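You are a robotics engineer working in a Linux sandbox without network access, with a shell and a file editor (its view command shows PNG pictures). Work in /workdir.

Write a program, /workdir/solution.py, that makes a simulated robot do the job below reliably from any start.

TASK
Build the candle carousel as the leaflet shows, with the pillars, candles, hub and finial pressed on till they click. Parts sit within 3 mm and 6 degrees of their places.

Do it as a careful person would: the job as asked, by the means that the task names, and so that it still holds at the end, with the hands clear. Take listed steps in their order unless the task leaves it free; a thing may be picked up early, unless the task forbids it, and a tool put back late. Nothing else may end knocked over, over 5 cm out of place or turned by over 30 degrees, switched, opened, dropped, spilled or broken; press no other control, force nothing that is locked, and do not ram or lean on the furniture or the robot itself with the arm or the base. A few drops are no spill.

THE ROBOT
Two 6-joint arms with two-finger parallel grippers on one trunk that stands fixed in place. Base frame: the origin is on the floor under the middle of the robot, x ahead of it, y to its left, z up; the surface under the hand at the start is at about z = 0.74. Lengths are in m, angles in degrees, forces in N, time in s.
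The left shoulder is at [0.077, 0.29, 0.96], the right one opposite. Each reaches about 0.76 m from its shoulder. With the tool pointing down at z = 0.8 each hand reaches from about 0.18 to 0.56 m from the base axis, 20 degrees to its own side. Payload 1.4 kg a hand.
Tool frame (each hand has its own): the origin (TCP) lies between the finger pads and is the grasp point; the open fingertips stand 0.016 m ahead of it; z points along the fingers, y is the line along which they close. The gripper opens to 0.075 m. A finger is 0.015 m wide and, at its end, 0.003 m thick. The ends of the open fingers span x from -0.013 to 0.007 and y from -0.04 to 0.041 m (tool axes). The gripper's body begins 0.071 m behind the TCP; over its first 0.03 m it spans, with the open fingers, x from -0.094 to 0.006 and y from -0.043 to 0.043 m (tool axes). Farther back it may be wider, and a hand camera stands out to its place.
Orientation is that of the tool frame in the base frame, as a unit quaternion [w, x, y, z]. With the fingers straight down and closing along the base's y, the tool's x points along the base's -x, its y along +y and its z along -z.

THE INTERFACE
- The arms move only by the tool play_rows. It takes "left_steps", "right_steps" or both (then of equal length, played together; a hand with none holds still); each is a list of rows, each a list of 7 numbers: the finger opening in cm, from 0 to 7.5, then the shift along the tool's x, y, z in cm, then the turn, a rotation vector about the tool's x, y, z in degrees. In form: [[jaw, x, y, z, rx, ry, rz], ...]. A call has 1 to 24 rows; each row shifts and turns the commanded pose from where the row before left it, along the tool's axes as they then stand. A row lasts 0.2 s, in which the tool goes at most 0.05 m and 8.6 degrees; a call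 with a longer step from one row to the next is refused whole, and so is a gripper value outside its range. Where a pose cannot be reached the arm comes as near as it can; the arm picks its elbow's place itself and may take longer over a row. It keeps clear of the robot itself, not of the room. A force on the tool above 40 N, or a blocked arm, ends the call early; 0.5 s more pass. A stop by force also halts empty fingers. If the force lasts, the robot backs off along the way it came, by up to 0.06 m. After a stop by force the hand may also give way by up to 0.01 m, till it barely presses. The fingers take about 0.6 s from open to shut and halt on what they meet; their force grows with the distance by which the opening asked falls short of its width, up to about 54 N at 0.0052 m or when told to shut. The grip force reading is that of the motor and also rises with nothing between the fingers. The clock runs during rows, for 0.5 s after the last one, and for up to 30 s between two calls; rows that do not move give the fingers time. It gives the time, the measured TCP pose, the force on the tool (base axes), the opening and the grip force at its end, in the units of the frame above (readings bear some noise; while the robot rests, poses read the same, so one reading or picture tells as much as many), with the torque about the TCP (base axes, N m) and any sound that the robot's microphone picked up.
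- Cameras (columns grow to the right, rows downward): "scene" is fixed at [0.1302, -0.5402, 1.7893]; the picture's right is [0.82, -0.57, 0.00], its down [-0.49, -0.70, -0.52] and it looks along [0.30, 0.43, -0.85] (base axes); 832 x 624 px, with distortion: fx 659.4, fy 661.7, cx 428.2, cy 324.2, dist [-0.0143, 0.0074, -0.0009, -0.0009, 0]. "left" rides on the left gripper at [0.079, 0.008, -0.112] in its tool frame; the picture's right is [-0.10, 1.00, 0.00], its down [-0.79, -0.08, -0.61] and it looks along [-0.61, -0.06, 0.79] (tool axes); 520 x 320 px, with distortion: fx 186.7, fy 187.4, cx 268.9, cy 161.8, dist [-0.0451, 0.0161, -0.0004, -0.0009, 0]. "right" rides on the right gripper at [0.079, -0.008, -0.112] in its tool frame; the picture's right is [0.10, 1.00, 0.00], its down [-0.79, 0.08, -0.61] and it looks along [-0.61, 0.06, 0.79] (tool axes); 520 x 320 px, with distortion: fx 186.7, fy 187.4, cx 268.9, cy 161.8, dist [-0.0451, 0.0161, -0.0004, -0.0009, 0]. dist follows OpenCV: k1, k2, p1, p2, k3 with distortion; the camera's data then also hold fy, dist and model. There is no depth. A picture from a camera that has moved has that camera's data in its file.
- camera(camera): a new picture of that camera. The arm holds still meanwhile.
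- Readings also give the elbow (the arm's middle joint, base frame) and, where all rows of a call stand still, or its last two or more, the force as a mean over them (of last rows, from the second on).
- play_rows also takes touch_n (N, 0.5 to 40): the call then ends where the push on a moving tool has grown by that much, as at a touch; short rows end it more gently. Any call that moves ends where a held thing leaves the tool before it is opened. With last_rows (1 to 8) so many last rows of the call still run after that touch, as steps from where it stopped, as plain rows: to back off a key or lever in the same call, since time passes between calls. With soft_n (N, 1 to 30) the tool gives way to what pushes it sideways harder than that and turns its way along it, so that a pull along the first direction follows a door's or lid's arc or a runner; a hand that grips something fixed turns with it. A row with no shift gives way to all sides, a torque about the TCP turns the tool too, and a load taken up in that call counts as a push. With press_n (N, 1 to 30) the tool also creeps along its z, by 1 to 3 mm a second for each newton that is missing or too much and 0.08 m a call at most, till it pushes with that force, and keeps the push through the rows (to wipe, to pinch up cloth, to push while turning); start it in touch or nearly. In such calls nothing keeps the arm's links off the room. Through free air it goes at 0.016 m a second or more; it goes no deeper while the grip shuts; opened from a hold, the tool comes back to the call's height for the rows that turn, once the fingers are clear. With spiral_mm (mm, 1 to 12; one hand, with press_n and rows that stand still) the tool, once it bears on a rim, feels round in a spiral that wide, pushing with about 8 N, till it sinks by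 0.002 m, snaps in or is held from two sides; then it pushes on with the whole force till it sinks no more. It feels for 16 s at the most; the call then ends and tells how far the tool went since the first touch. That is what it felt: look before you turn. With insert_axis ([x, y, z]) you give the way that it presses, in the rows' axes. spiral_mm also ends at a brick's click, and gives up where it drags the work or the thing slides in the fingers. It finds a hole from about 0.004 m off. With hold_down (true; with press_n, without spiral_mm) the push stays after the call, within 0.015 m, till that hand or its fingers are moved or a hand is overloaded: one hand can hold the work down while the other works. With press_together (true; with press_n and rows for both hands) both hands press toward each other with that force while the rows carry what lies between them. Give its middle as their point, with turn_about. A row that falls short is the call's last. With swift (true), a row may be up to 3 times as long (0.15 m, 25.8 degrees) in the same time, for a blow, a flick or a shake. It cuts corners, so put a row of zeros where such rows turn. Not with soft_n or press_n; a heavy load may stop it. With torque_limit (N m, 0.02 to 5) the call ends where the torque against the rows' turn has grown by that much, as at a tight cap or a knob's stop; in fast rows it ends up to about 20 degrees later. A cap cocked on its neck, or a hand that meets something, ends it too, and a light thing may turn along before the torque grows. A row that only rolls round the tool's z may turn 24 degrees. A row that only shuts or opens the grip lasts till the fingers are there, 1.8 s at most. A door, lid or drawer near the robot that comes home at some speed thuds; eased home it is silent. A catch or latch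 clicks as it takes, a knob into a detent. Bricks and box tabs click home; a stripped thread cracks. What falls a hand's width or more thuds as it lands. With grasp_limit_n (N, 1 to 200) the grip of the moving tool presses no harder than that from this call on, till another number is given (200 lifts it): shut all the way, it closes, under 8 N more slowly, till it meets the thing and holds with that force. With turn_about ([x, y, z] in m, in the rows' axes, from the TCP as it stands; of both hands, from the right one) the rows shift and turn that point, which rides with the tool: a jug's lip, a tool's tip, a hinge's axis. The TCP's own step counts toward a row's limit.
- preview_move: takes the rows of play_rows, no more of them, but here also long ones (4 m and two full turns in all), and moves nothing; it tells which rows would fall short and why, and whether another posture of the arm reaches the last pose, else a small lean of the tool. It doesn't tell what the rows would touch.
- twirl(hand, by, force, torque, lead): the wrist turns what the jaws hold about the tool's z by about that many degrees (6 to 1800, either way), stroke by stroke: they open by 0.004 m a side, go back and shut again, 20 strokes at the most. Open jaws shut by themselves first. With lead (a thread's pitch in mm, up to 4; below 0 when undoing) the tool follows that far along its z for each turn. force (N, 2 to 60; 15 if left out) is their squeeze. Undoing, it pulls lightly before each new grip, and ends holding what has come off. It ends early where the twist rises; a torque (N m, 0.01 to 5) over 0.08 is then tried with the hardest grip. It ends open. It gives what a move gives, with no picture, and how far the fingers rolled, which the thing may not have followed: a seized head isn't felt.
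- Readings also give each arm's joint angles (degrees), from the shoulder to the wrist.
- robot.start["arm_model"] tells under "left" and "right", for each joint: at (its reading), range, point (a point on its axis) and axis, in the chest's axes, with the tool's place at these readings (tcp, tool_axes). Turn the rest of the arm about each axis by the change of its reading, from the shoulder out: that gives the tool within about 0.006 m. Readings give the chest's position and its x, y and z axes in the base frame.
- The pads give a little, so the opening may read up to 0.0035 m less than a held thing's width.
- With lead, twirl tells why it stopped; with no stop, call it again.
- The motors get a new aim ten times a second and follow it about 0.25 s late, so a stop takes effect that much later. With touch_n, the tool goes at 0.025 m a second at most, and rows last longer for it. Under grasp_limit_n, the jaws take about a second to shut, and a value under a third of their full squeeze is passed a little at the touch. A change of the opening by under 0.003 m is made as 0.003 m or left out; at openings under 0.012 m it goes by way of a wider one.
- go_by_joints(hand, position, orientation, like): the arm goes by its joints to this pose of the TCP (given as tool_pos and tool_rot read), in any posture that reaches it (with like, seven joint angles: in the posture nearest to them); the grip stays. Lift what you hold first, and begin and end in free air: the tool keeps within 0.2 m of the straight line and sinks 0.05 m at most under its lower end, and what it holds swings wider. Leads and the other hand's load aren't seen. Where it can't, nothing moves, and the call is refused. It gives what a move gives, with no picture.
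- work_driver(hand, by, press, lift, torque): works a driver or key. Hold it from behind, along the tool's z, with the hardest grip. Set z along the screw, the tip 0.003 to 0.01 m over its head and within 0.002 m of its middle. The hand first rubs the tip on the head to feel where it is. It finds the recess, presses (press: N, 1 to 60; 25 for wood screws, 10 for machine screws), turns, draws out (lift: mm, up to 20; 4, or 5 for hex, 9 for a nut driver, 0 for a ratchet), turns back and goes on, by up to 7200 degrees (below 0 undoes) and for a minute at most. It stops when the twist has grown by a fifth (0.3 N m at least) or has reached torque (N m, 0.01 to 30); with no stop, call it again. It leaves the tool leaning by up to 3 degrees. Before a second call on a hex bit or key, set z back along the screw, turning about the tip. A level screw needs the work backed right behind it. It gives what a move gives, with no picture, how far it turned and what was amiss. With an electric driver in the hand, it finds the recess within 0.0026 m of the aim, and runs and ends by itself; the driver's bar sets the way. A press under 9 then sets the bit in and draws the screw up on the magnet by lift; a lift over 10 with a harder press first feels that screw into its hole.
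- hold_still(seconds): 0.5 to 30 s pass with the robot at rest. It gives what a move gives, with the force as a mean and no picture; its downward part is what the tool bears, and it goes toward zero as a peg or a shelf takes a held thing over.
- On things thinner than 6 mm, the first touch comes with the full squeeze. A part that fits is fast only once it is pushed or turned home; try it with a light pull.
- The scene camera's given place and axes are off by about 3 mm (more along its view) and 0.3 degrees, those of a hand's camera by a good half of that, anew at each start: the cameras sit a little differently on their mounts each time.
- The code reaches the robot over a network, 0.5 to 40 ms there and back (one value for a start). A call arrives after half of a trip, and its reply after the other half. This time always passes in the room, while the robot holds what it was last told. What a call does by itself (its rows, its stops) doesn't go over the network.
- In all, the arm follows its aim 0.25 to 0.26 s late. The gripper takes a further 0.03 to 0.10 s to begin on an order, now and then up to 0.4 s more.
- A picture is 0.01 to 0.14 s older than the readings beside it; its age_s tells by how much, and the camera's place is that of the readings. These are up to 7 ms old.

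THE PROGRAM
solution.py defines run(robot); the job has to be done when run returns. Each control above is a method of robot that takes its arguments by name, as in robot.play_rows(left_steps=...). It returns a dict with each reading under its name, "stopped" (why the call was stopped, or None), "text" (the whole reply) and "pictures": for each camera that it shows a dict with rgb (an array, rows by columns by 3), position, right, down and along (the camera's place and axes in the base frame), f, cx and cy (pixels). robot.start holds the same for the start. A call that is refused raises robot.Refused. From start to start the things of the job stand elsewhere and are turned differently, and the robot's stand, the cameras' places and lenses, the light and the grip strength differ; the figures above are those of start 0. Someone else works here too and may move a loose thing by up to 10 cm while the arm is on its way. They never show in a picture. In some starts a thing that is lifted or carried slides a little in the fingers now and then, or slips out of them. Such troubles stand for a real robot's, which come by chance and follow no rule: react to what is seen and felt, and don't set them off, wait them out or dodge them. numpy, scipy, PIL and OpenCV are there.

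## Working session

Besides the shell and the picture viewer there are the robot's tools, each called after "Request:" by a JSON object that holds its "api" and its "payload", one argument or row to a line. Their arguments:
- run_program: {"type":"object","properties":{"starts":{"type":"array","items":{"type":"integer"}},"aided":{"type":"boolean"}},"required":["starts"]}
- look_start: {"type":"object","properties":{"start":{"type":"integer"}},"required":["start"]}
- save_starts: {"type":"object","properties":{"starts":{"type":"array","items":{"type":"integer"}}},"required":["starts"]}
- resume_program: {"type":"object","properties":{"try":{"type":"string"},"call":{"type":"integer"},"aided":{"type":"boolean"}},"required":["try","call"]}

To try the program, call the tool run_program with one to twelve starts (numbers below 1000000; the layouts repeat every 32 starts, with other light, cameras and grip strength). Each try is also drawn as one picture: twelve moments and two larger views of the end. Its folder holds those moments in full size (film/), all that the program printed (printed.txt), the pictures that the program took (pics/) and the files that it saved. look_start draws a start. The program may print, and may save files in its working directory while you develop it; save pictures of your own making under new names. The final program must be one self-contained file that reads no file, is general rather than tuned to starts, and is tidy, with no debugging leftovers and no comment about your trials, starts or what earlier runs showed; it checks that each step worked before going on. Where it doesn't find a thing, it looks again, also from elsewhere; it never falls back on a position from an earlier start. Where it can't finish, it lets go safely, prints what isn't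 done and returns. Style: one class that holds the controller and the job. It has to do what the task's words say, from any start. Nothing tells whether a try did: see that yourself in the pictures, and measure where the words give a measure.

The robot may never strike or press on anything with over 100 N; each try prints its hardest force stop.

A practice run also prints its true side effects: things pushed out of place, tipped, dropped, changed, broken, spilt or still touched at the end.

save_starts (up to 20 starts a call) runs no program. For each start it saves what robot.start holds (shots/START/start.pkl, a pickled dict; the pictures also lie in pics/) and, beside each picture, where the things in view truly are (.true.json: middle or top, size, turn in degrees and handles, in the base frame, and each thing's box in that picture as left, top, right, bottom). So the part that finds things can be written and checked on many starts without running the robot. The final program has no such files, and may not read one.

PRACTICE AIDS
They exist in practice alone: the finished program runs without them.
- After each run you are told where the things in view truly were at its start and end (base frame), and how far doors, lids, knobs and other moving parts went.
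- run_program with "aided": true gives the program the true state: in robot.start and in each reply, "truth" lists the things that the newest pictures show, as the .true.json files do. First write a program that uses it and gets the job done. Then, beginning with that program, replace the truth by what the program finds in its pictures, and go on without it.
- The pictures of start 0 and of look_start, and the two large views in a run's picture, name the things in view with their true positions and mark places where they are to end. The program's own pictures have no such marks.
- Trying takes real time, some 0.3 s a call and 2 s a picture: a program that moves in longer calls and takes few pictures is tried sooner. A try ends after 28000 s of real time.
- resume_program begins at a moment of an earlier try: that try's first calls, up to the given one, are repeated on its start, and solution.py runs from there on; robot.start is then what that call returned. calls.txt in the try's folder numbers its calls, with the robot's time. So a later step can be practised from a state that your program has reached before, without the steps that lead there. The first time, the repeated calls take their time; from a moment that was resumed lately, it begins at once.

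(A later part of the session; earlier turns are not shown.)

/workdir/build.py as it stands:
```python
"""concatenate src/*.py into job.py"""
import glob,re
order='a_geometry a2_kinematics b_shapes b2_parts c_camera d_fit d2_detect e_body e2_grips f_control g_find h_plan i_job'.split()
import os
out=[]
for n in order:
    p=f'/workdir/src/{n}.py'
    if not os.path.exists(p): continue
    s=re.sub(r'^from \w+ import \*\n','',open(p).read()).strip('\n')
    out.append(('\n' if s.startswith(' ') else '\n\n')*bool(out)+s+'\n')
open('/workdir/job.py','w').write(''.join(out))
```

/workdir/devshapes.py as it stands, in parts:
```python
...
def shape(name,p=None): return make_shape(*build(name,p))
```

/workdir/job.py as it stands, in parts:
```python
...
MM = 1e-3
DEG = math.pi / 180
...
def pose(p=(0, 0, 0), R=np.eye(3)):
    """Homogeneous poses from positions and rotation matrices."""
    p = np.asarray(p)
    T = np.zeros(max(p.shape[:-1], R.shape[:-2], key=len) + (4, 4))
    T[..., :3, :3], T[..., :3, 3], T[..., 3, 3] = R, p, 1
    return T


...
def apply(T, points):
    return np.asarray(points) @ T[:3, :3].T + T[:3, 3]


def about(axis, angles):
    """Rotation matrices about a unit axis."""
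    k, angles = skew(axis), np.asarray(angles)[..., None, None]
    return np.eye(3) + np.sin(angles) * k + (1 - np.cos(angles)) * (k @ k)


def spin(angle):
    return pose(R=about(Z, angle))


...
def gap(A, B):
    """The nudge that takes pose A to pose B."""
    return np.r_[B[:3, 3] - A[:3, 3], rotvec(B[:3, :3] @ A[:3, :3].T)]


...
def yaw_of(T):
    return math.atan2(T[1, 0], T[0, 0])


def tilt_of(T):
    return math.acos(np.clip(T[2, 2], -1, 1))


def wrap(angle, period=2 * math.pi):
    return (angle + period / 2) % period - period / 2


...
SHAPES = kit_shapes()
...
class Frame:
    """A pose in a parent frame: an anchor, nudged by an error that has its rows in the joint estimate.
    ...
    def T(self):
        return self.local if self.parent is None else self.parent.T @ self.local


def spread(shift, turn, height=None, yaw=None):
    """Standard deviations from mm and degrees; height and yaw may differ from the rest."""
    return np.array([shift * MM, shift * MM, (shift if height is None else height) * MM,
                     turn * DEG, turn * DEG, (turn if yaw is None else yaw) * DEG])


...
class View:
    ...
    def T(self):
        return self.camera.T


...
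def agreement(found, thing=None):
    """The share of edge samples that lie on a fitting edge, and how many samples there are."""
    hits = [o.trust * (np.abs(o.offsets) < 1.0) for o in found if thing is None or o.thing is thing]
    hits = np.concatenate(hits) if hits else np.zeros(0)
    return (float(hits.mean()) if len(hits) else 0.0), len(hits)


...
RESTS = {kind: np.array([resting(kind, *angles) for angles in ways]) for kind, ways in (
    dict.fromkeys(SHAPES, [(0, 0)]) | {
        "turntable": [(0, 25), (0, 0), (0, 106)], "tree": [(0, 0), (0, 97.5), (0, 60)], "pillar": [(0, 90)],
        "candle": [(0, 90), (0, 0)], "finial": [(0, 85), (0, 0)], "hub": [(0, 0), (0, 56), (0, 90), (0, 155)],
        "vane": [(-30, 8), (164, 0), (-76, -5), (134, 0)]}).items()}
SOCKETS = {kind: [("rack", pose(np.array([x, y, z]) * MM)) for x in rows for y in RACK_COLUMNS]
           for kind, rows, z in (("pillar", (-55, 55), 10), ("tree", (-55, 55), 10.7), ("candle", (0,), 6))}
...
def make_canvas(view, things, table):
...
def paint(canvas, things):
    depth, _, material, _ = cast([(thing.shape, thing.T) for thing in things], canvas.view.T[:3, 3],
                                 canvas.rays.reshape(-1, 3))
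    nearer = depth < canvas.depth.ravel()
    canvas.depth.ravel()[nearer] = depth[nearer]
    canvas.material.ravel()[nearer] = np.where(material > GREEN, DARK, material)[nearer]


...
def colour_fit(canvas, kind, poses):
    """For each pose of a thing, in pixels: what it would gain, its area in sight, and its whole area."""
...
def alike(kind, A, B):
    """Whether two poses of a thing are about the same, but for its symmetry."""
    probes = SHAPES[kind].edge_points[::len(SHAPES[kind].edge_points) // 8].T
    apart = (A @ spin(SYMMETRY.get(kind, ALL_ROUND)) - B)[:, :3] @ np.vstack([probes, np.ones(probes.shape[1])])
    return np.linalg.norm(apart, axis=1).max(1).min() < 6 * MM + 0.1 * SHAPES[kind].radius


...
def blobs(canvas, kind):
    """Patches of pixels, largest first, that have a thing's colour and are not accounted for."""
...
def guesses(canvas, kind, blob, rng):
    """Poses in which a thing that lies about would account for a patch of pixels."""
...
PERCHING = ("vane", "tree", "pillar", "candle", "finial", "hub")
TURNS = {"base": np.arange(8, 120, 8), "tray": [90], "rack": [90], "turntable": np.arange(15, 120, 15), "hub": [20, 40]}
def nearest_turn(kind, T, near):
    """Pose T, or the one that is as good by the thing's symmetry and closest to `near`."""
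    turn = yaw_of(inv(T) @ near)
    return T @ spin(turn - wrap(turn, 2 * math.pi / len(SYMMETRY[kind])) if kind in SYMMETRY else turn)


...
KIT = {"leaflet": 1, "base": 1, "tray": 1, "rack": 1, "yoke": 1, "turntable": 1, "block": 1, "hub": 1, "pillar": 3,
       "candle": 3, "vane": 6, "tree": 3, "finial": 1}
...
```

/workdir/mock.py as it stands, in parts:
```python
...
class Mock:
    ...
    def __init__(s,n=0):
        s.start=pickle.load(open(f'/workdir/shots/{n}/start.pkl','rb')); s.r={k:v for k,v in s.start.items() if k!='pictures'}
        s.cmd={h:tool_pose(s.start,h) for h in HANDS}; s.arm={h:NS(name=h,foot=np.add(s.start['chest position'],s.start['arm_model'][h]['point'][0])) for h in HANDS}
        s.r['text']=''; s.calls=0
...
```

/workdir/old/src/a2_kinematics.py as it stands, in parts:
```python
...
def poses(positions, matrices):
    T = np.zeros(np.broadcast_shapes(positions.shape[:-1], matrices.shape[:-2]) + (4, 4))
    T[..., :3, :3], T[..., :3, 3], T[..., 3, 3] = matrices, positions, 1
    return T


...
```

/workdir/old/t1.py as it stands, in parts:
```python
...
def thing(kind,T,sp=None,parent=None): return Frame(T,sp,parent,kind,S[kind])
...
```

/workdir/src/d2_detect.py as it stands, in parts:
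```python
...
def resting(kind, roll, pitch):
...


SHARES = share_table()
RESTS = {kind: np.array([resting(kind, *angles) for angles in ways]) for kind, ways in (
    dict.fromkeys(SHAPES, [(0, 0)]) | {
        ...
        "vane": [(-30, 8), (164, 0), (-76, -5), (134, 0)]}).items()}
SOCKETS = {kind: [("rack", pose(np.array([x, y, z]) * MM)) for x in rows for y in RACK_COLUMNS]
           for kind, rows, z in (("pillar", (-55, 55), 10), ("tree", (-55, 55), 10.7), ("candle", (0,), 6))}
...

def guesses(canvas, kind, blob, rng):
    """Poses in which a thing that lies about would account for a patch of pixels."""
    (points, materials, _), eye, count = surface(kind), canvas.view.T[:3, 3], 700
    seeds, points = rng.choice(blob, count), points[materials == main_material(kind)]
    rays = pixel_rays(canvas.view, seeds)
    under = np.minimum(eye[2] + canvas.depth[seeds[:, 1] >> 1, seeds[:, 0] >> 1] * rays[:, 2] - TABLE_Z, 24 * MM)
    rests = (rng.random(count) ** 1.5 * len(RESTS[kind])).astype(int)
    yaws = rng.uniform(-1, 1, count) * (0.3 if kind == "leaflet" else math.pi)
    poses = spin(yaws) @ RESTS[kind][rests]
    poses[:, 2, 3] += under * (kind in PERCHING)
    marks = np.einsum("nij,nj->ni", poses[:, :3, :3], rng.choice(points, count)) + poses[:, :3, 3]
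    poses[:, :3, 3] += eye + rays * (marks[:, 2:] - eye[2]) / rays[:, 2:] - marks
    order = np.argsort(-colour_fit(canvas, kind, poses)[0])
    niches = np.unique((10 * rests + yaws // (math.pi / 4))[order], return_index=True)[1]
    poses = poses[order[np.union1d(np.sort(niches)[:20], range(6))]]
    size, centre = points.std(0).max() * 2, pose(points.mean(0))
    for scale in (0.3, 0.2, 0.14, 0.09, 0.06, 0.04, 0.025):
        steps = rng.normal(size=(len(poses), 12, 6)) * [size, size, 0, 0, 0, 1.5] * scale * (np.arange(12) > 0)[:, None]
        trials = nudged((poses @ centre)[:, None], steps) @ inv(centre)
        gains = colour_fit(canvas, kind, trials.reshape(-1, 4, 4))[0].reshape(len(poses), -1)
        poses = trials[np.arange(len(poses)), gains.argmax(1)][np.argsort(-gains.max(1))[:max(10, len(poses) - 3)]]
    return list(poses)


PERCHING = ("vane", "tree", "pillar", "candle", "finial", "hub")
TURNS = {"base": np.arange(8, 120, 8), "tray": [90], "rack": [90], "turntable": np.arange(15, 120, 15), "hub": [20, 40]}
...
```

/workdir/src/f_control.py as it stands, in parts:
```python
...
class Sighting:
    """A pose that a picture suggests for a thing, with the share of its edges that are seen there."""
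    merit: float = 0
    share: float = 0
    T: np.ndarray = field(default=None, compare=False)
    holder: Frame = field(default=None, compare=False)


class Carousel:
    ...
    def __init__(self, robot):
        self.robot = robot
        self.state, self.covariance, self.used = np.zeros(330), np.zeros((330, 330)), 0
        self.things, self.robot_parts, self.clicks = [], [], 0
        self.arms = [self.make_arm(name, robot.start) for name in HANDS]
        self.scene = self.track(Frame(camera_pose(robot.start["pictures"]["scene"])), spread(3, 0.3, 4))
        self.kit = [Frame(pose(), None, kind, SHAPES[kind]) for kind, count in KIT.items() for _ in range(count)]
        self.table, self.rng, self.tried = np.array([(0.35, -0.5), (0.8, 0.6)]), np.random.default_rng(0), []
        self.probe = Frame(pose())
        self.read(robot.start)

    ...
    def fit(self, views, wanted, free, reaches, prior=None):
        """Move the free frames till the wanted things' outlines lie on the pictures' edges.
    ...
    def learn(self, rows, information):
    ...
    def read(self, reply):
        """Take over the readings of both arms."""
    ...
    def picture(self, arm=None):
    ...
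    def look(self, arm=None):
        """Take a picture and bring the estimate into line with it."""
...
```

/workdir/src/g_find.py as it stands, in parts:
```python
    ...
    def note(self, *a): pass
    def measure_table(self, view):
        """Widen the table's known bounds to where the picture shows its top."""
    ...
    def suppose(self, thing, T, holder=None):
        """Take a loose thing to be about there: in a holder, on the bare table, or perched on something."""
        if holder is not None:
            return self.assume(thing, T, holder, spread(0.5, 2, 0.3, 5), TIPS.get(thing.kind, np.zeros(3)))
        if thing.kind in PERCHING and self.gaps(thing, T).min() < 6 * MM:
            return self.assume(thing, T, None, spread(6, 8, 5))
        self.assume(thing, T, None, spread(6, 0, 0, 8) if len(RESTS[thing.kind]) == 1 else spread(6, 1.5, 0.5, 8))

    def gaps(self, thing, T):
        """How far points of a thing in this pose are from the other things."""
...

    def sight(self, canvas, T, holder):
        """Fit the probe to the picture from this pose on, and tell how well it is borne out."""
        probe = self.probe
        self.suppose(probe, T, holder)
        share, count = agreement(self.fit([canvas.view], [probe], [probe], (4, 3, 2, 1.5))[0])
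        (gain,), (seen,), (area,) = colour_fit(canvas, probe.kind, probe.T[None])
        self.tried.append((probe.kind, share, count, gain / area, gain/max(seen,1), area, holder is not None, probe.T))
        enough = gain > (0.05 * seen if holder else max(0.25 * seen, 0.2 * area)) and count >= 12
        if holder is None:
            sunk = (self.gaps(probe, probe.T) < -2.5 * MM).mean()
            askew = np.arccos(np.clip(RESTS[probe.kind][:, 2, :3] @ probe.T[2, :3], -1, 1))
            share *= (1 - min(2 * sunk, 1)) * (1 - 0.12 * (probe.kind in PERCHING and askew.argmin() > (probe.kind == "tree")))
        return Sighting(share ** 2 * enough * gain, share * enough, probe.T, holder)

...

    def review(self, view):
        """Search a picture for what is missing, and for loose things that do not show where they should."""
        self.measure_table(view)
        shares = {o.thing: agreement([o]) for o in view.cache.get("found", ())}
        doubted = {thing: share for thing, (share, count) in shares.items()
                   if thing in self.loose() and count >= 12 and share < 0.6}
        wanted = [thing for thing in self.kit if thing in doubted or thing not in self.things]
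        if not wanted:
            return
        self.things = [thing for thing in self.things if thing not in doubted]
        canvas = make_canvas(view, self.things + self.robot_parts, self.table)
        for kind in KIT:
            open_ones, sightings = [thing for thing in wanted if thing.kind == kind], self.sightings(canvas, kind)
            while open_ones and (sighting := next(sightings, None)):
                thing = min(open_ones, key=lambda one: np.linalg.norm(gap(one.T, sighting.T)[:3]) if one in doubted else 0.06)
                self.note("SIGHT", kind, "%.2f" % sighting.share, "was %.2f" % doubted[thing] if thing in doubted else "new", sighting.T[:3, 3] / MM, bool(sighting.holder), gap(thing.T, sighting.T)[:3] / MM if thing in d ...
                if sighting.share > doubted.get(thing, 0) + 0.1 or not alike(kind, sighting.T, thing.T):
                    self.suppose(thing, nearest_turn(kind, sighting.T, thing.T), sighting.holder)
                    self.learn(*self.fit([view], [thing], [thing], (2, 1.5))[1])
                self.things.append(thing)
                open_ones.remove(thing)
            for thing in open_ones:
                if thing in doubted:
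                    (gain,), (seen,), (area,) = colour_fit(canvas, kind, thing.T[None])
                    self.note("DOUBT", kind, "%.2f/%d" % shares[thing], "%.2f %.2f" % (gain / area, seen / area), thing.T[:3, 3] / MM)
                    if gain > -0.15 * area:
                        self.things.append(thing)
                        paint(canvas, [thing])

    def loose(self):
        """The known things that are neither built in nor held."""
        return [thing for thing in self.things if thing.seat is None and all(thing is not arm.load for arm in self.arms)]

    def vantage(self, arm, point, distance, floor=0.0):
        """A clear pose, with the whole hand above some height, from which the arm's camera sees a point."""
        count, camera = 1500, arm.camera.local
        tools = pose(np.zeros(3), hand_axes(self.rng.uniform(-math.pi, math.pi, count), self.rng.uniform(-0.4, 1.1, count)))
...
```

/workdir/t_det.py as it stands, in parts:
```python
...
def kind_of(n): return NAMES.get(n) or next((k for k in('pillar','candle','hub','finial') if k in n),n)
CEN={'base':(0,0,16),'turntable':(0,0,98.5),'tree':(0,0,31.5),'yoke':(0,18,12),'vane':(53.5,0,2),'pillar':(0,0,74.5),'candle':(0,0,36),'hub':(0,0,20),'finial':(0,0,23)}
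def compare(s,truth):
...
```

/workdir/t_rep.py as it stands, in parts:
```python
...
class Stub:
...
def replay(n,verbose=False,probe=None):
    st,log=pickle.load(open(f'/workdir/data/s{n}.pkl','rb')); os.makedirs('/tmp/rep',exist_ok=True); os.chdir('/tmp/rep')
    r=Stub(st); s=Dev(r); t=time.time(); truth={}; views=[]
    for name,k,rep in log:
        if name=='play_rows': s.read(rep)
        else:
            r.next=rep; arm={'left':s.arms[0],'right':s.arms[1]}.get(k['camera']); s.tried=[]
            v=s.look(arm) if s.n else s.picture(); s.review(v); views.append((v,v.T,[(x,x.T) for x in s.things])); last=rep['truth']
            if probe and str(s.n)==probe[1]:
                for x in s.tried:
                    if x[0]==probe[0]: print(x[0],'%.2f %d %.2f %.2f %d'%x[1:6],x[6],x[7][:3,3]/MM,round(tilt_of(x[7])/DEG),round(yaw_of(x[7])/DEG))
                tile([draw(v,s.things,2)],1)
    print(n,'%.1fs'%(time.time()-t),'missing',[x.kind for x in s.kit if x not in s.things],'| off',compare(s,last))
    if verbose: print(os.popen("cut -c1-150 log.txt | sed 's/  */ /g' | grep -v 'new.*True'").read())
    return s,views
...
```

```bash
cd /workdir; python3 - <<'E'
p='/workdir/src/g_find.py'; s=open(p).read()
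a=s.index('    def sight('); b=s.index('    def review(')
s=s[:a]+'''    def sight(self, canvas, T, holder, size):
        """Fit the probe to the picture from this pose on, and tell how well a patch of that size bears it out."""
        probe = self.probe
        self.suppose(probe, T, holder)
        share, count = agreement(self.fit([canvas.view], [probe], [probe], (4, 3, 2, 1.5))[0])
        (gain,), (seen,), (area,) = colour_fit(canvas, probe.kind, probe.T[None])
        self.tried.append((probe.kind, share, count, gain / area, gain/max(seen,size,1), area, holder is not None, probe.T))
        if count < 12 or gain < (0.05 * seen if holder else max(0.25 * seen, 0.2 * area)):
            return Sighting()
        share += 0.6 * max(gain / max(area, size) - 0.45, 0)
        if holder is None:
            unusual = probe.kind != "tree" and (RESTS[probe.kind][:, 2, :3] @ probe.T[2, :3]).argmax() > 0
            share *= (1 - 2 * (self.gaps(probe, probe.T) < -2.5 * MM).mean()) * (0.88 if unusual else 1)
        return Sighting(max(share, 0) ** 2 * gain, share, probe.T, holder, size)

    def best_sighting(self, canvas, poses, holder, size):
        """The best that can be made of some guessed poses."""
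        kind, best, tried = self.probe.kind, Sighting(), []
        gains, seen, areas = colour_fit(canvas, kind, np.array(poses))
        for k in np.argsort(-gains):
            if best.share > 1.05 or len(tried) >= 10 or gains[k] < max((0.05 if holder else 0.2) * areas[k], 0.7 * gains.max()):
                break
            if not any(alike(kind, poses[k], other) for other in tried):
                best = max(best, self.sight(canvas, poses[k], holder, size))
                tried += [poses[k], self.probe.T]
        turns = TURNS.get(kind, ()) if best.share > 0.3 else ()
        return max([best] + [self.sight(canvas, best.T @ spin(turn * DEG), holder, size) for turn in turns])

    def sightings(self, canvas, kind):
        """Things of one kind that a picture shows, in holders and lying about, as long as more turn up."""
        self.probe.kind, self.probe.shape, fresh = kind, SHAPES[kind], True
        sockets = [([holder.T @ at], holder, 0) for name, at in SOCKETS.get(kind, []) for holder in self.things
                   if holder.kind == name]
        while fresh:
            fresh, patches = False, ((guesses(canvas, kind, blob, self.rng), None, len(blob)) for blob in blobs(canvas, kind))
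            for batches in (sockets, patches):
                least = 0.7 if kind in PERCHING else 0.6
                for sighting in sorted((self.best_sighting(canvas, *batch) for batch in batches), key=lambda s: -s.share):
                    if sighting.share > least and self.sight(canvas, sighting.T, sighting.holder, sighting.size).share > least:
                        fresh = batches is patches
                        paint(canvas, [self.probe])
                        yield sighting

'''+s[b:]
s=s.replace("sighting.share > doubted.get(thing, 0) + 0.1 or","sighting.share > doubted.get(thing, 0) + 0.3 or")
open(p,'w').write(s)
p='/workdir/src/f_control.py'; s=open(p).read()
s=s.replace('''    holder: Frame = field(default=None, compare=False)
''','''    holder: Frame = field(default=None, compare=False)
    size: int = field(default=0, compare=False)
''')
open(p,'w').write(s)
E
python3 build.py; python3 t_rep.py 21 -v | grep -v LOOK
```

```text
21 23.4s missing ['vane'] | off 
[0] SIGHT leaflet 0.76 new [650.5 -13.5 741. ] False 
[0] SIGHT base 0.66 new [374.8 -10.6 740. ] False 
[0] SIGHT tray 0.70 new [327.8 269.7 740. ] False 
[0] SIGHT rack 0.69 new [ 284.6 -233.7 740. ] False 
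[0] SIGHT block 0.95 new [ 257.2 -399.3 740. ] False 
[0] SIGHT hub 0.86 new [200.9 101. 778.4] False 
[0] SIGHT vane 1.29 new [592.8 106.6 751.7] False 
[0] SIGHT vane 1.28 new [503.4 392.2 753.3] False 
[0] SIGHT vane 1.16 new [433. 473.1 751.9] False 
[0] SIGHT tree 0.89 new [ 251. -310.3 745.2] False 
[0] SIGHT yoke 1.20 new [ 557.3 -348.2 740. ] False 
[0] SIGHT turntable 0.88 new [ 238.4 -532.1 740. ] False 
[0] SIGHT vane 0.75 new [184.6 283.5 746.3] False 
[0] DOUBT vane 0.13/47 -0.08 1.00 [432.9 473.1 751.9]
[0] SIGHT hub 0.73 was 0.60 [195.4 101.4 779. ] False [-5.5 0.3 0.6]
[0] SIGHT vane 0.98 was 0.27 [192.5 282.3 752.2] False [ 5.6 -1. 5.6]
[0] DOUBT vane 0.04/56 -0.65 0.83 [432.9 473.1 752. ]
[0] SIGHT finial 0.93 new [182.2 -13.5 747. ] False 
[0] SIGHT hub 0.81 was 0.53 [193.9 102.2 778.8] False [-1.5 0.2 -0.2]
[0] DOUBT tree 0.35/23 0.49 0.91 [ 251.7 -310.2 746.1]
[0] DOUBT finial 0.52/21 0.67 1.00 [181.8 -13.7 747. ]
[0] SIGHT hub 0.96 was 0.45 [196.4 95.8 741.1] False [ 1. -6.1 -38. ]
[0] DOUBT tray 0.59/237 0.07 0.10 [327.9 270.3 740. ]
[0] DOUBT pillar 0.58/63 0.55 0.95 [ 335.7 -178.1 750. ]
[0] DOUBT tray 0.59/23 0.00 0.00 [327.8 270.4 740. ]
[0] SIGHT tree 1.02 new [ 162.7 -284.1 746.4] False 
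[0] SIGHT tree 0.71 new [ 160.4 -385.2 747.6] False 
```

Request:
{"api": "run_program", "payload": {
  "starts": [3,5,14,22],
  "aided": true
}}

```text
start 3: the program ran to its end; ended at 68 s after 25 calls; force stops 0; side effects: none; picture: runs/038_start3/film.png
truly, at the start (base frame, m): carousel base middle [0.561, 0.004, 0.756], turned -88.0 degrees; turntable middle [0.413, -0.47, 0.83], turned 81.0 degrees; fir tree middle [0.56, -0.161, 0.771], turned 166.0 degrees; fir tree middle [0.619, -0.203, 0.771], turned -131.0 degrees; fir tree middle [0.311, -0.231, 0.771], turned -164.0 degrees; three-armed yoke middle [0.668, -0.379, 0.752], turned -84.0 degrees; vane middle [0.446, 0.421, 0.751], turned 84.0 degrees; vane middle [0.345, 0.231, 0.747], turned 107.0 degrees; vane middle [0.44, 0.215, 0.767], turned 0.0 degrees; vane middle [0.59, 0.365, 0.767], turned 0.0 degrees; vane middle [0.712, 0.232, 0.747], turned 56.0 degrees; vane middle [0.718, 0.464, 0.747], turned 130.0 degrees; pillar middle [0.468, -0.183, 0.825], turned -100.0 degrees; candle middle [0.414, -0.174, 0.783], turned -100.0 degrees; pillar middle [0.46, -0.235, 0.825], turned -100.0 degrees; candle middle [0.406, -0.225, 0.783], turned -100.0 degrees
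truly, at the end (base frame, m): carousel base middle [0.561, 0.004, 0.756], turned -88.0 degrees; turntable middle [0.413, -0.47, 0.83], turned 81.0 degrees; fir tree middle [0.619, -0.203, 0.771], turned -131.0 degrees; fir tree middle [0.311, -0.231, 0.771], turned -164.0 degrees; three-armed yoke middle [0.668, -0.379, 0.752], turned -84.0 degrees; vane middle [0.446, 0.421, 0.751], turned 84.0 degrees; vane middle [0.345, 0.231, 0.747], turned 107.0 degrees; vane middle [0.44, 0.215, 0.767], turned 0.0 degrees; vane middle [0.59, 0.365, 0.767], turned 0.0 degrees; vane middle [0.769, 0.216, 0.747], turned 101.0 degrees; vane middle [0.718, 0.464, 0.747], turned 130.0 degrees; pillar middle [0.468, -0.183, 0.825], turned -100.0 degrees; pillar middle [0.46, -0.235, 0.825], turned -100.0 degrees; pillar middle [0.451, -0.286, 0.825], turned -100.0 degrees; vane hub middle [0.352, 0.063, 0.761], turned 62.0 degrees; finial middle [0.348, -0.059, 0.749], turned 47.0 degrees
missing [] 54s

start 5: the program ran to its end; ended at 59 s after 23 calls; force stops 0; side effects: none; picture: runs/038_start5/film.png
truly, at the start (base frame, m): carousel base middle [0.455, -0.012, 0.756], turned -86.0 degrees; turntable middle [0.364, -0.455, 0.83], turned -136.0 degrees; fir tree middle [0.227, 0.08, 0.771], turned 156.0 degrees; fir tree middle [0.432, -0.332, 0.771], turned 83.0 degrees; fir tree middle [0.448, -0.412, 0.771], turned -9.0 degrees; three-armed yoke middle [0.575, -0.266, 0.752], turned 85.0 degrees; vane middle [0.35, 0.402, 0.751], turned 79.0 degrees; vane middle [0.248, 0.428, 0.754], turned -80.0 degrees; vane middle [0.34, 0.215, 0.767], turned 0.0 degrees; vane middle [0.593, 0.361, 0.747], turned -86.0 degrees; vane middle [0.49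, 0.29, 0.767], turned 0.0 degrees; vane middle [0.54, 0.179, 0.747], turned 6.0 degrees; pillar middle [0.352, -0.186, 0.825], turned -91.0 degrees; candle middle [0.297, -0.185, 0.783], turned -91.0 degrees; pillar middle [0.351, -0.238, 0.825], turned -91.0 degrees; candle middle [0.296, -0.237, 0.783], turned -91.0 degrees
truly, at the end (base frame, m): carousel base middle [0.455, -0.012, 0.756], turned -86.0 degrees; turntable middle [0.364, -0.455, 0.83], turned -136.0 degrees; fir tree middle [0.227, 0.08, 0.771], turned 156.0 degrees; fir tree middle [0.432, -0.332, 0.771], turned 83.0 degrees; fir tree middle [0.448, -0.412, 0.771], turned -9.0 degrees; three-armed yoke middle [0.575, -0.266, 0.752], turned 85.0 degrees; vane middle [0.35, 0.402, 0.751], turned 79.0 degrees; vane middle [0.248, 0.428, 0.754], turned -80.0 degrees; vane middle [0.34, 0.215, 0.767], turned 0.0 degrees; vane middle [0.593, 0.361, 0.747], turned -86.0 degrees; vane middle [0.49, 0.29, 0.767], turned 0.0 degrees; vane middle [0.63, 0.107, 0.747], turned 102.0 degrees; pillar middle [0.352, -0.186, 0.825], turned -91.0 degrees; candle middle [0.297, -0.185, 0.783], turned -91.0 degrees; pillar middle [0.351, -0.238, 0.825], turned -91.0 degrees; candle middle [0.296, -0.237, 0.783], turned -91.0 degrees
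missing [] 54s

start 14: the program ran to its end; ended at 63 s after 23 calls; force stops 0; side effects: none; picture: runs/038_start14/film.png
truly, at the start (base frame, m): carousel base middle [0.44, 0.01, 0.756], turned -97.0 degrees; turntable middle [0.263, -0.421, 0.83], turned -94.0 degrees; fir tree middle [0.58, -0.206, 0.771], turned 12.0 degrees; fir tree middle [0.521, -0.218, 0.771], turned -1.0 degrees; fir tree middle [0.448, -0.452, 0.771], turned -40.0 degrees; three-armed yoke middle [0.624, -0.359, 0.752], turned -126.0 degrees; vane middle [0.387, 0.406, 0.751], turned 97.0 degrees; vane middle [0.376, 0.244, 0.762], turned 93.0 degrees; vane middle [0.569, 0.472, 0.747], turned 44.0 degrees; vane middle [0.716, 0.387, 0.747], turned 157.0 degrees; vane middle [0.556, 0.279, 0.767], turned -1.0 degrees; vane middle [0.555, 0.204, 0.767], turned -1.0 degrees; pillar middle [0.457, -0.195, 0.825], turned -107.0 degrees; candle middle [0.404, -0.179, 0.783], turned -107.0 degrees; pillar middle [0.442, -0.245, 0.825], turned -107.0 degrees; candle middle [0.389, -0.229, 0.783], turned -107.0 degrees
truly, at the end (base frame, m): carousel base middle [0.44, 0.01, 0.756], turned -97.0 degrees; turntable middle [0.263, -0.421, 0.83], turned -94.0 degrees; fir tree middle [0.58, -0.206, 0.771], turned 12.0 degrees; fir tree middle [0.521, -0.218, 0.771], turned -1.0 degrees; fir tree middle [0.448, -0.452, 0.771], turned -40.0 degrees; three-armed yoke middle [0.624, -0.359, 0.752], turned -126.0 degrees; vane middle [0.376, 0.244, 0.762], turned 93.0 degrees; vane middle [0.569, 0.472, 0.747], turned 44.0 degrees; vane middle [0.628, 0.497, 0.747], turned -72.0 degrees; vane middle [0.556, 0.279, 0.767], turned -1.0 degrees; vane middle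 [0.555, 0.204, 0.767], turned -1.0 degrees; pillar middle [0.457, -0.195, 0.825], turned -107.0 degrees; candle middle [0.404, -0.179, 0.783], turned -107.0 degrees; pillar middle [0.442, -0.245, 0.825], turned -107.0 degrees; candle middle [0.389, -0.229, 0.783], turned -107.0 degrees; pillar middle [0.427, -0.295, 0.825], turned -107.0 degrees
missing [] 57s

start 22: the program ran to its end; ended at 60 s after 24 calls; force stops 0; side effects: none; picture: runs/038_start22/film.png
truly, at the start (base frame, m): carousel base middle [0.478, 0.035, 0.756], turned 2.0 degrees; turntable middle [0.323, -0.527, 0.838], turned -78.0 degrees; fir tree middle [0.52, -0.222, 0.771], turned -143.0 degrees; fir tree middle [0.231, -0.012, 0.771], turned 20.0 degrees; fir tree middle [0.372, -0.124, 0.771], turned -133.0 degrees; three-armed yoke middle [0.645, -0.361, 0.752], turned -167.0 degrees; vane middle [0.371, 0.43, 0.751], turned 71.0 degrees; vane middle [0.367, 0.336, 0.767], turned -15.0 degrees; vane middle [0.305, 0.193, 0.757], turned 85.0 degrees; vane middle [0.602, 0.338, 0.747], turned -29.0 degrees; vane middle [0.254, 0.242, 0.747], turned 113.0 degrees; vane middle [0.586, 0.22, 0.747], turned 4.0 degrees; pillar middle [0.407, -0.202, 0.825], turned -95.0 degrees; candle middle [0.352, -0.197, 0.783], turned -95.0 degrees; pillar middle [0.402, -0.254, 0.825], turned -95.0 degrees; candle middle [0.348, -0.249, 0.783], turned -95.0 degrees
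truly, at the end (base frame, m): carousel base middle [0.478, 0.035, 0.756], turned 2.0 degrees; turntable middle [0.323, -0.527, 0.838], turned -78.0 degrees; fir tree middle [0.52, -0.222, 0.771], turned -143.0 degrees; fir tree middle [0.372, -0.124, 0.771], turned -133.0 degrees; three-armed yoke middle [0.645, -0.361, 0.752], turned -167.0 degrees; vane middle [0.371, 0.43, 0.751], turned 71.0 degrees; vane middle [0.367, 0.336, 0.767], turned -15.0 degrees; vane middle [0.305, 0.193, 0.757], turned 85.0 degrees; vane middle [0.602, 0.338, 0.747], turned -29.0 degrees; vane middle [0.261, 0.246, 0.747], turned 119.0 degrees; vane middle [0.594, 0.187, 0.747], turned 30.0 degrees; pillar middle [0.407, -0.202, 0.825], turned -95.0 degrees; candle middle [0.352, -0.197, 0.783], turned -95.0 degrees; pillar middle [0.402, -0.254, 0.825], turned -95.0 degrees; candle middle [0.348, -0.249, 0.783], turned -95.0 degrees; pillar middle [0.397, -0.305, 0.825], turned -95.0 degrees
missing [] 50s
```

```bash
cd /workdir
python3 - <<'E'
p='t_rep.py'; s=open(p).read()
s=s.replace("last=rep['truth']","last=rep['truth']; alltruth+=[last]").replace("truth={}; views=[]","alltruth=[]; views=[]")
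s=s.replace("    if verbose:","""    errs=[]; last=list(last)
    for tr in alltruth[::-1]: last+=[t for t in tr if 'vane'!=t['name'] and all(np.linalg.norm(np.subtract(t['centre'],u['centre']))>.01 for u in last)]
    off=np.r_[([t for t in last if t['name']=='carousel base'][0]['centre']-s.kit[1].T[:3,3])[:2],0]
    for t in last:
        k=kind_of(t['name']); c=[(np.linalg.norm(apply(x.T@spin(a),np.array(CEN[k])*MM)+off-t['centre'])/MM,tilt_of(x.T)/DEG-t['tilt'],wrap(yaw_of(x.T)-t['yaw']*DEG)/DEG) for x in s.things if x.kind==k and k in CEN for a in (THIRDS if k=='yoke' else [0])]
        if c:
            d,ti,y=min(c)
            if d>3 or abs(ti)>3 or k=='vane' and abs(y)>3: errs.append('%s %.0fmm t%.0f'%(k,d,ti)+(' y%.0f'%y)*(k=='vane'))
    print('   off',off[:2]/MM,errs)
    pickle.dump([(x.kind,x.T) for x in s.things],open(f'/workdir/data/w{n}.pkl','wb'))
    if verbose:""").replace(",'| off',compare(s,last))",")")
open(p,'w').write(s)
E
python3 t_rep.py 3 5 21 & python3 t_rep.py 14 22 > /tmp/o2; wait; cat /tmp/o2
```

```text
3 30.3s missing []
   off [-0.1  2.7] ['turntable 4mm t-0', 'vane 5mm t-0 y-0', 'vane 4mm t1 y-1', 'vane 3mm t0 y-0', 'vane 4mm t0 y0', 'vane 3mm t-0 y-0']
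5 28.7s missing []
   off [-5.3  1.6] ['vane 4mm t0 y-0', 'vane 4mm t165 y-0', 'vane 3mm t-0 y-0']
21 27.5s missing ['vane']
   off [ 3.9 10.9] ['turntable 4mm t0', 'tree 5mm t-2', 'vane 4mm t1 y-0', 'vane 3mm t1 y-0', 'vane 3mm t0 y-0', 'tree 1mm t-8', 'tree 12mm t-35']
14 41.8s missing ['vane']
   off [ 5.  -2.2] ['turntable 3mm t0', 'vane 166mm t20 y4', 'vane 4mm t-0 y-1']
22 34.7s missing []
   off [6.  3.1] ['vane 7mm t169 y-0', 'pillar 51mm t0']
```

```bash
cd /workdir; python3 - <<'E'
p='/workdir/src/d2_detect.py'; s=open(p).read()
a=s.index('RESTS = {'); b=s.index('SOCKETS = {')
s=s[:a]+'''# Roll and pitch in which things rest: as they are laid out, and as they may also land after a fall.
RESTS = dict.fromkeys(SHAPES, [(0, 0)]) | {
    "turntable": [(0, 25), (0, 0)], "tree": [(0, 0), (0, 97.5), (0, 60)], "pillar": [(0, 90)], "candle": [(0, 90)],
    "finial": [(0, 85)], "vane": [(-30, 8), (0, 0), (-25, -6), (-25, 18)]}
FALLS = {"turntable": [(0, 106)], "candle": [(0, 0)], "finial": [(0, 0)], "hub": [(0, 56), (0, 90), (0, 155)],
         "vane": [(164, 0), (-76, -5), (134, 0)], "yoke": [(160, 0), (180, 20)]}
'''+s[b:]
s=s.replace("def guesses(canvas, kind, blob, rng):","def guesses(canvas, kind, rests, blob, rng):")
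s=s.replace('''    rests = (rng.random(count) ** 1.5 * len(RESTS[kind])).astype(int)
''','''    ways = rng.integers(len(rests), size=count)
''').replace("poses = spin(yaws) @ RESTS[kind][rests]","poses = spin(yaws) @ np.array([resting(kind, *angles) for angles in rests])[ways]").replace("10 * rests + yaws","10 * ways + yaws")
open(p,'w').write(s)
p='/workdir/src/g_find.py'; s=open(p).read()
s=s.replace('''            unusual = probe.kind != "tree" and (RESTS[probe.kind][:, 2, :3] @ probe.T[2, :3]).argmax() > 0
            share *= (1 - 2 * (self.gaps(probe, probe.T) < -2.5 * MM).mean()) * (0.88 if unusual else 1)
''','''            share *= 1 - 2 * (self.gaps(probe, probe.T) < -2.5 * MM).mean()
''')
s=s.replace("spread(6, 0, 0, 8) if len(RESTS[thing.kind]) == 1 else","spread(6, 0, 0, 8) if thing.kind in FLAT and tilt_of(T) < DEG else")
s=s.replace("guesses(canvas, kind, blob, self.rng)","guesses(canvas, kind, rests, blob, self.rng)")
s=s.replace('''        while fresh:
''','''        rests = RESTS[kind] + FALLS.get(kind, []) * (kind in self.fallen)
        while fresh:
''')
open(p,'w').write(s)
p='/workdir/src/d2_detect.py'; s=open(p).read()
s=s.replace('PERCHING = (','FLAT = ("leaflet", "base", "tray", "rack", "block", "yoke", "hub")\nPERCHING = (')
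open(p,'w').write(s)
p='/workdir/src/f_control.py'; s=open(p).read()
s=s.replace("self.probe = Frame(pose())","self.probe, self.fallen = Frame(pose()), set()")
open(p,'w').write(s)
E
python3 build.py; python3 t_rep.py 22 -v | grep -E "pillar|missing|off|LOOK" | cut -c1-130; python3 t_rep.py 14 -v | grep -E "vane|missing|off"| cut -c1-130
```

```text
22 17.0s missing []
   off [5.9 2.9] ['vane 2mm t-3 y-0']
[0] LOOK 2 scene moved [-0.2 -0.5 0.1 0. -0. -0. ] 0.53s leaf 0.48/441 base 0.45/244 vane 0.24/57
[0] DOUBT pillar 0.58/48 0.35 0.99 [ 391.1 -308. 750. ]
[0] LOOK 3 left moved [-4.9 -0.7 -3.7 1. 1. -0.8] 0.53s vane 0.24/54
[0] LOOK 4 left moved [-0.7 0.3 -0.7 0.6 -0.2 -0. ] 0.42s 
[0] LOOK 5 left moved [-0.8 -3.2 -0.1 -0.4 0.1 -0. ] 0.59s 
[0] LOOK 6 left moved [-0.8 2. -1.1 0.1 0.3 0.3] 0.36s 
[0] LOOK 7 right moved [-5.2 -3.2 -4.8 -0.4 3.3 0.5] 0.63s 
[0] LOOK 8 right moved [ 0.9 -2.5 -0. 0.1 -0. -0.1] 0.36s 
[0] LOOK 9 right moved [-1.6 0.6 -0. 0.4 0.5 0. ] 0.41s 
[0] SIGHT pillar 0.81 was 0.47 [ 391. -307.8 749.9] True [ -4.8 -51.8 0.2]
[0] LOOK 10 right moved [-0.4 -0.6 -0.4 -0.2 0.1 -0.1] 0.27s 
[0] DOUBT pillar 0.45/12 -0.02 0.21 [ 400.8 -204.2 749.7]
[0] LOOK 11 scene moved [ 0.3 -0. 0.4 -0. 0. -0. ] 0.54s leaf 0.46/440 base 0.42/244 hub 0.04/43
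[0] SIGHT pillar 0.75 was 0.60 [ 395.9 -256. 749.9] True [ 4.9 51.8 -0.1]
14 16.5s missing []
   off [ 5.  -2.3] ['vane 2mm t-3 y1']
[0] SIGHT vane 1.07 new [374.9 205.2 753.6] False 
[0] SIGHT vane 1.02 new [761.8 373.3 751.1] False 
[0] LOOK 2 scene moved [-0.3 0.5 -0.4 -0. -0. -0. ] 0.49s vane 0.04/59
[0] SIGHT vane 1.16 new [527.9 436.4 753.5] False 
[0] SIGHT vane 1.11 new [768.5 461.9 751.3] False 
[0] DOUBT vane 0.04/59 -0.79 1.00 [761.4 373.1 751.2]
[0] SIGHT vane 1.19 new [392.1 362. 755.9] False 
[0] LOOK 6 left moved [-1.8 1.8 -3.9 -0.9 -0.3 0.5] 0.38s vane 0.04/49
[0] SIGHT vane 1.25 was 0.04 [706.6 537.5 752.8] False [-62. 75.8 1.3]
[0] LOOK 11 scene moved [ 0.1 0.1 0.1 -0. 0. 0. ] 0.61s vane 0.06/53
[0] SIGHT vane 1.26 was 0.06 [606.8 548.2 752.1] False [-99.9 10.7 -0.4]
```

```bash
cd /workdir; python3 - <<'E'
p='/workdir/src/g_find.py'; s=open(p).read()
a=s.index('    def review('); b=s.index('    def loose(')
s=s[:a]+'''    def review(self, view):
        """Search a picture for what is missing, and for loose things that do not show where they should."""
        self.measure_table(view)
        shares = {o.thing: agreement([o]) for o in view.cache.get("found", ())}
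        doubted = {thing: share for thing, (share, count) in shares.items()
                   if thing in self.loose() and count >= 12 and share < 0.6}
        if not doubted and len(self.things) == len(self.kit):
            return
        self.things = [thing for thing in self.things if thing not in doubted]
        canvas = make_canvas(view, self.things + self.robot_parts, self.table)
        for kind in KIT:
            unsure = []
            for thing in (thing for thing in doubted if thing.kind == kind):
                (gain,), (seen,), (area,) = colour_fit(canvas, kind, thing.T[None])
                self.note("DOUBT", kind, "%.2f/%d" % shares[thing], "%.2f %.2f" % (gain / area, seen / area), thing.T[:3, 3] / MM)
                if seen < 0.3 * area and gain > -0.15 * area:
                    self.things.append(thing)
                    paint(canvas, [thing])
                elif gain > -0.15 * area:
                    unsure.append(thing)
            missing = [thing for thing in self.kit if thing.kind == kind and thing not in self.things + unsure]
            sightings = self.sightings(canvas, kind)
            while missing + unsure and (sighting := next(sightings, None)):
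                middle = apply(sighting.T, SHAPES[kind].centre)
                near = [one for one in unsure if np.linalg.norm(apply(one.T, one.shape.centre) - middle) < 30 * MM]
                for thing in (near or missing or sorted(unsure, key=doubted.get) * (sighting.share > 0.9))[:1]:
                    self.note("SIGHT", kind, "%.2f" % sighting.share, "was %.2f" % doubted[thing] if thing in doubted else "new", sighting.T[:3, 3] / MM, bool(sighting.holder), gap(thing.T, sighting.T)[:3] / MM if thing in doubted else "")
                    if thing in missing or sighting.share > doubted[thing] + 0.3 or not alike(kind, sighting.T, thing.T):
                        self.suppose(thing, nearest_turn(kind, sighting.T, thing.T), sighting.holder)
                        self.learn(*self.fit([view], [thing], [thing], (2, 1.5))[1])
                    self.things.append(thing)
                    (missing if thing in missing else unsure).remove(thing)
            self.things += unsure
            paint(canvas, unsure)

'''+s[b:]
open(p,'w').write(s)
E
python3 build.py
cat > mkworld.py <<'E'
"""worlds for the offline planner test: detection on the start pictures, completed from the truth"""
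from t_rep import *
import json,glob
for n in map(int,sys.argv[1:]):
    st=pickle.load(open(f'/workdir/shots/{n}/start.pkl','rb')); os.makedirs('/tmp/rep',exist_ok=True); os.chdir('/tmp/rep')
    r=Stub(st); r.next=st; s=Dev(r); s.review(s.picture())
    for a in s.arms: s.review(s.look(a))
    if os.path.exists(f'/workdir/data/s{n}.pkl'): s=replay(n)[0]
    elif os.path.exists(f'/workdir/data/{n}.pkl'):
        for name,rd,p,_ in pickle.load(open(f'/workdir/data/{n}.pkl','rb'))['shots'][:1]: s.read(rd); r.next=dict(pictures={name:p}); s.review(s.look())
    miss=[x.kind for x in s.kit if x not in s.things]; W=[(x.kind,x.T) for x in s.things]
    for f in glob.glob(f'/workdir/shots/{n}/pics/*.true.json'):
        for t in json.load(open(f))['things']:
            k=kind_of(t['name'])
            if k in CEN and sum(w[0]==k for w in W)<KIT[k] and all(np.linalg.norm(apply(T,np.array(CEN[k])*MM)-t['centre'])>.035 for kk,T in W if kk==k):
                R=about(Z,t['yaw']*DEG)@(resting('vane',-30,8)[:3,:3] if k=='vane' and t['tilt']>20 else about(Y,t['tilt']*DEG))
                W.append((k,pose(t['centre']-R@CEN[k]*MM,R)))
    print(n,'missed',miss,'still',[k for k in KIT if sum(w[0]==k for w in W)<KIT[k]],flush=True)
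    pickle.dump((W,s.table),open(f'/workdir/data/w{n}.pkl','wb'))
E
export OMP_NUM_THREADS=1 OPENBLAS_NUM_THREADS=1; python3 mkworld.py $(seq 0 2 31) > /tmp/o1 2>&1 & python3 mkworld.py $(seq 1 2 31) > /tmp/o2 2>&1; wait; cat /tmp/o1 /tmp/o2 | grep -v "off" | grep -v "missed \[\]"| cut -c1-200
```

```text
10 missed ['tree'] still []
Traceback (most recent call last):
  File "/workdir/mkworld.py", line 7, in <module>
    for a in s.arms: s.review(s.look(a))
                     ~~~~~~~~^^^^^^^^^^^
  File "/workdir/job.py", line 1422, in review
    for thing in (near or missing or sorted(unsure, key=doubted.get) * (sighting.share > 0.9))[:1]:
                                     ~~~~~~~~~~~~~~~~~~~~~~~~~~~~~~~~^~~~~~~~~~~~~~~~~~~~~~~~
TypeError: can't multiply sequence by non-int of type 'numpy.bool'
3 15.0s missing []
5 13.4s missing []
19 missed ['block'] still ['block']
21 19.8s missing ['vane']
21 missed ['vane'] still []
Traceback (most recent call last):
  File "/workdir/mkworld.py", line 7, in <module>
    for a in s.arms: s.review(s.look(a))
                     ~~~~~~~~^^^^^^^^^^^
  File "/workdir/job.py", line 1422, in review
    for thing in (near or missing or sorted(unsure, key=doubted.get) * (sighting.share > 0.9))[:1]:
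                                     ~~~~~~~~~~~~~~~~~~~~~~~~~~~~~~~~^~~~~~~~~~~~~~~~~~~~~~~~
TypeError: can't multiply sequence by non-int of type 'numpy.bool'
```

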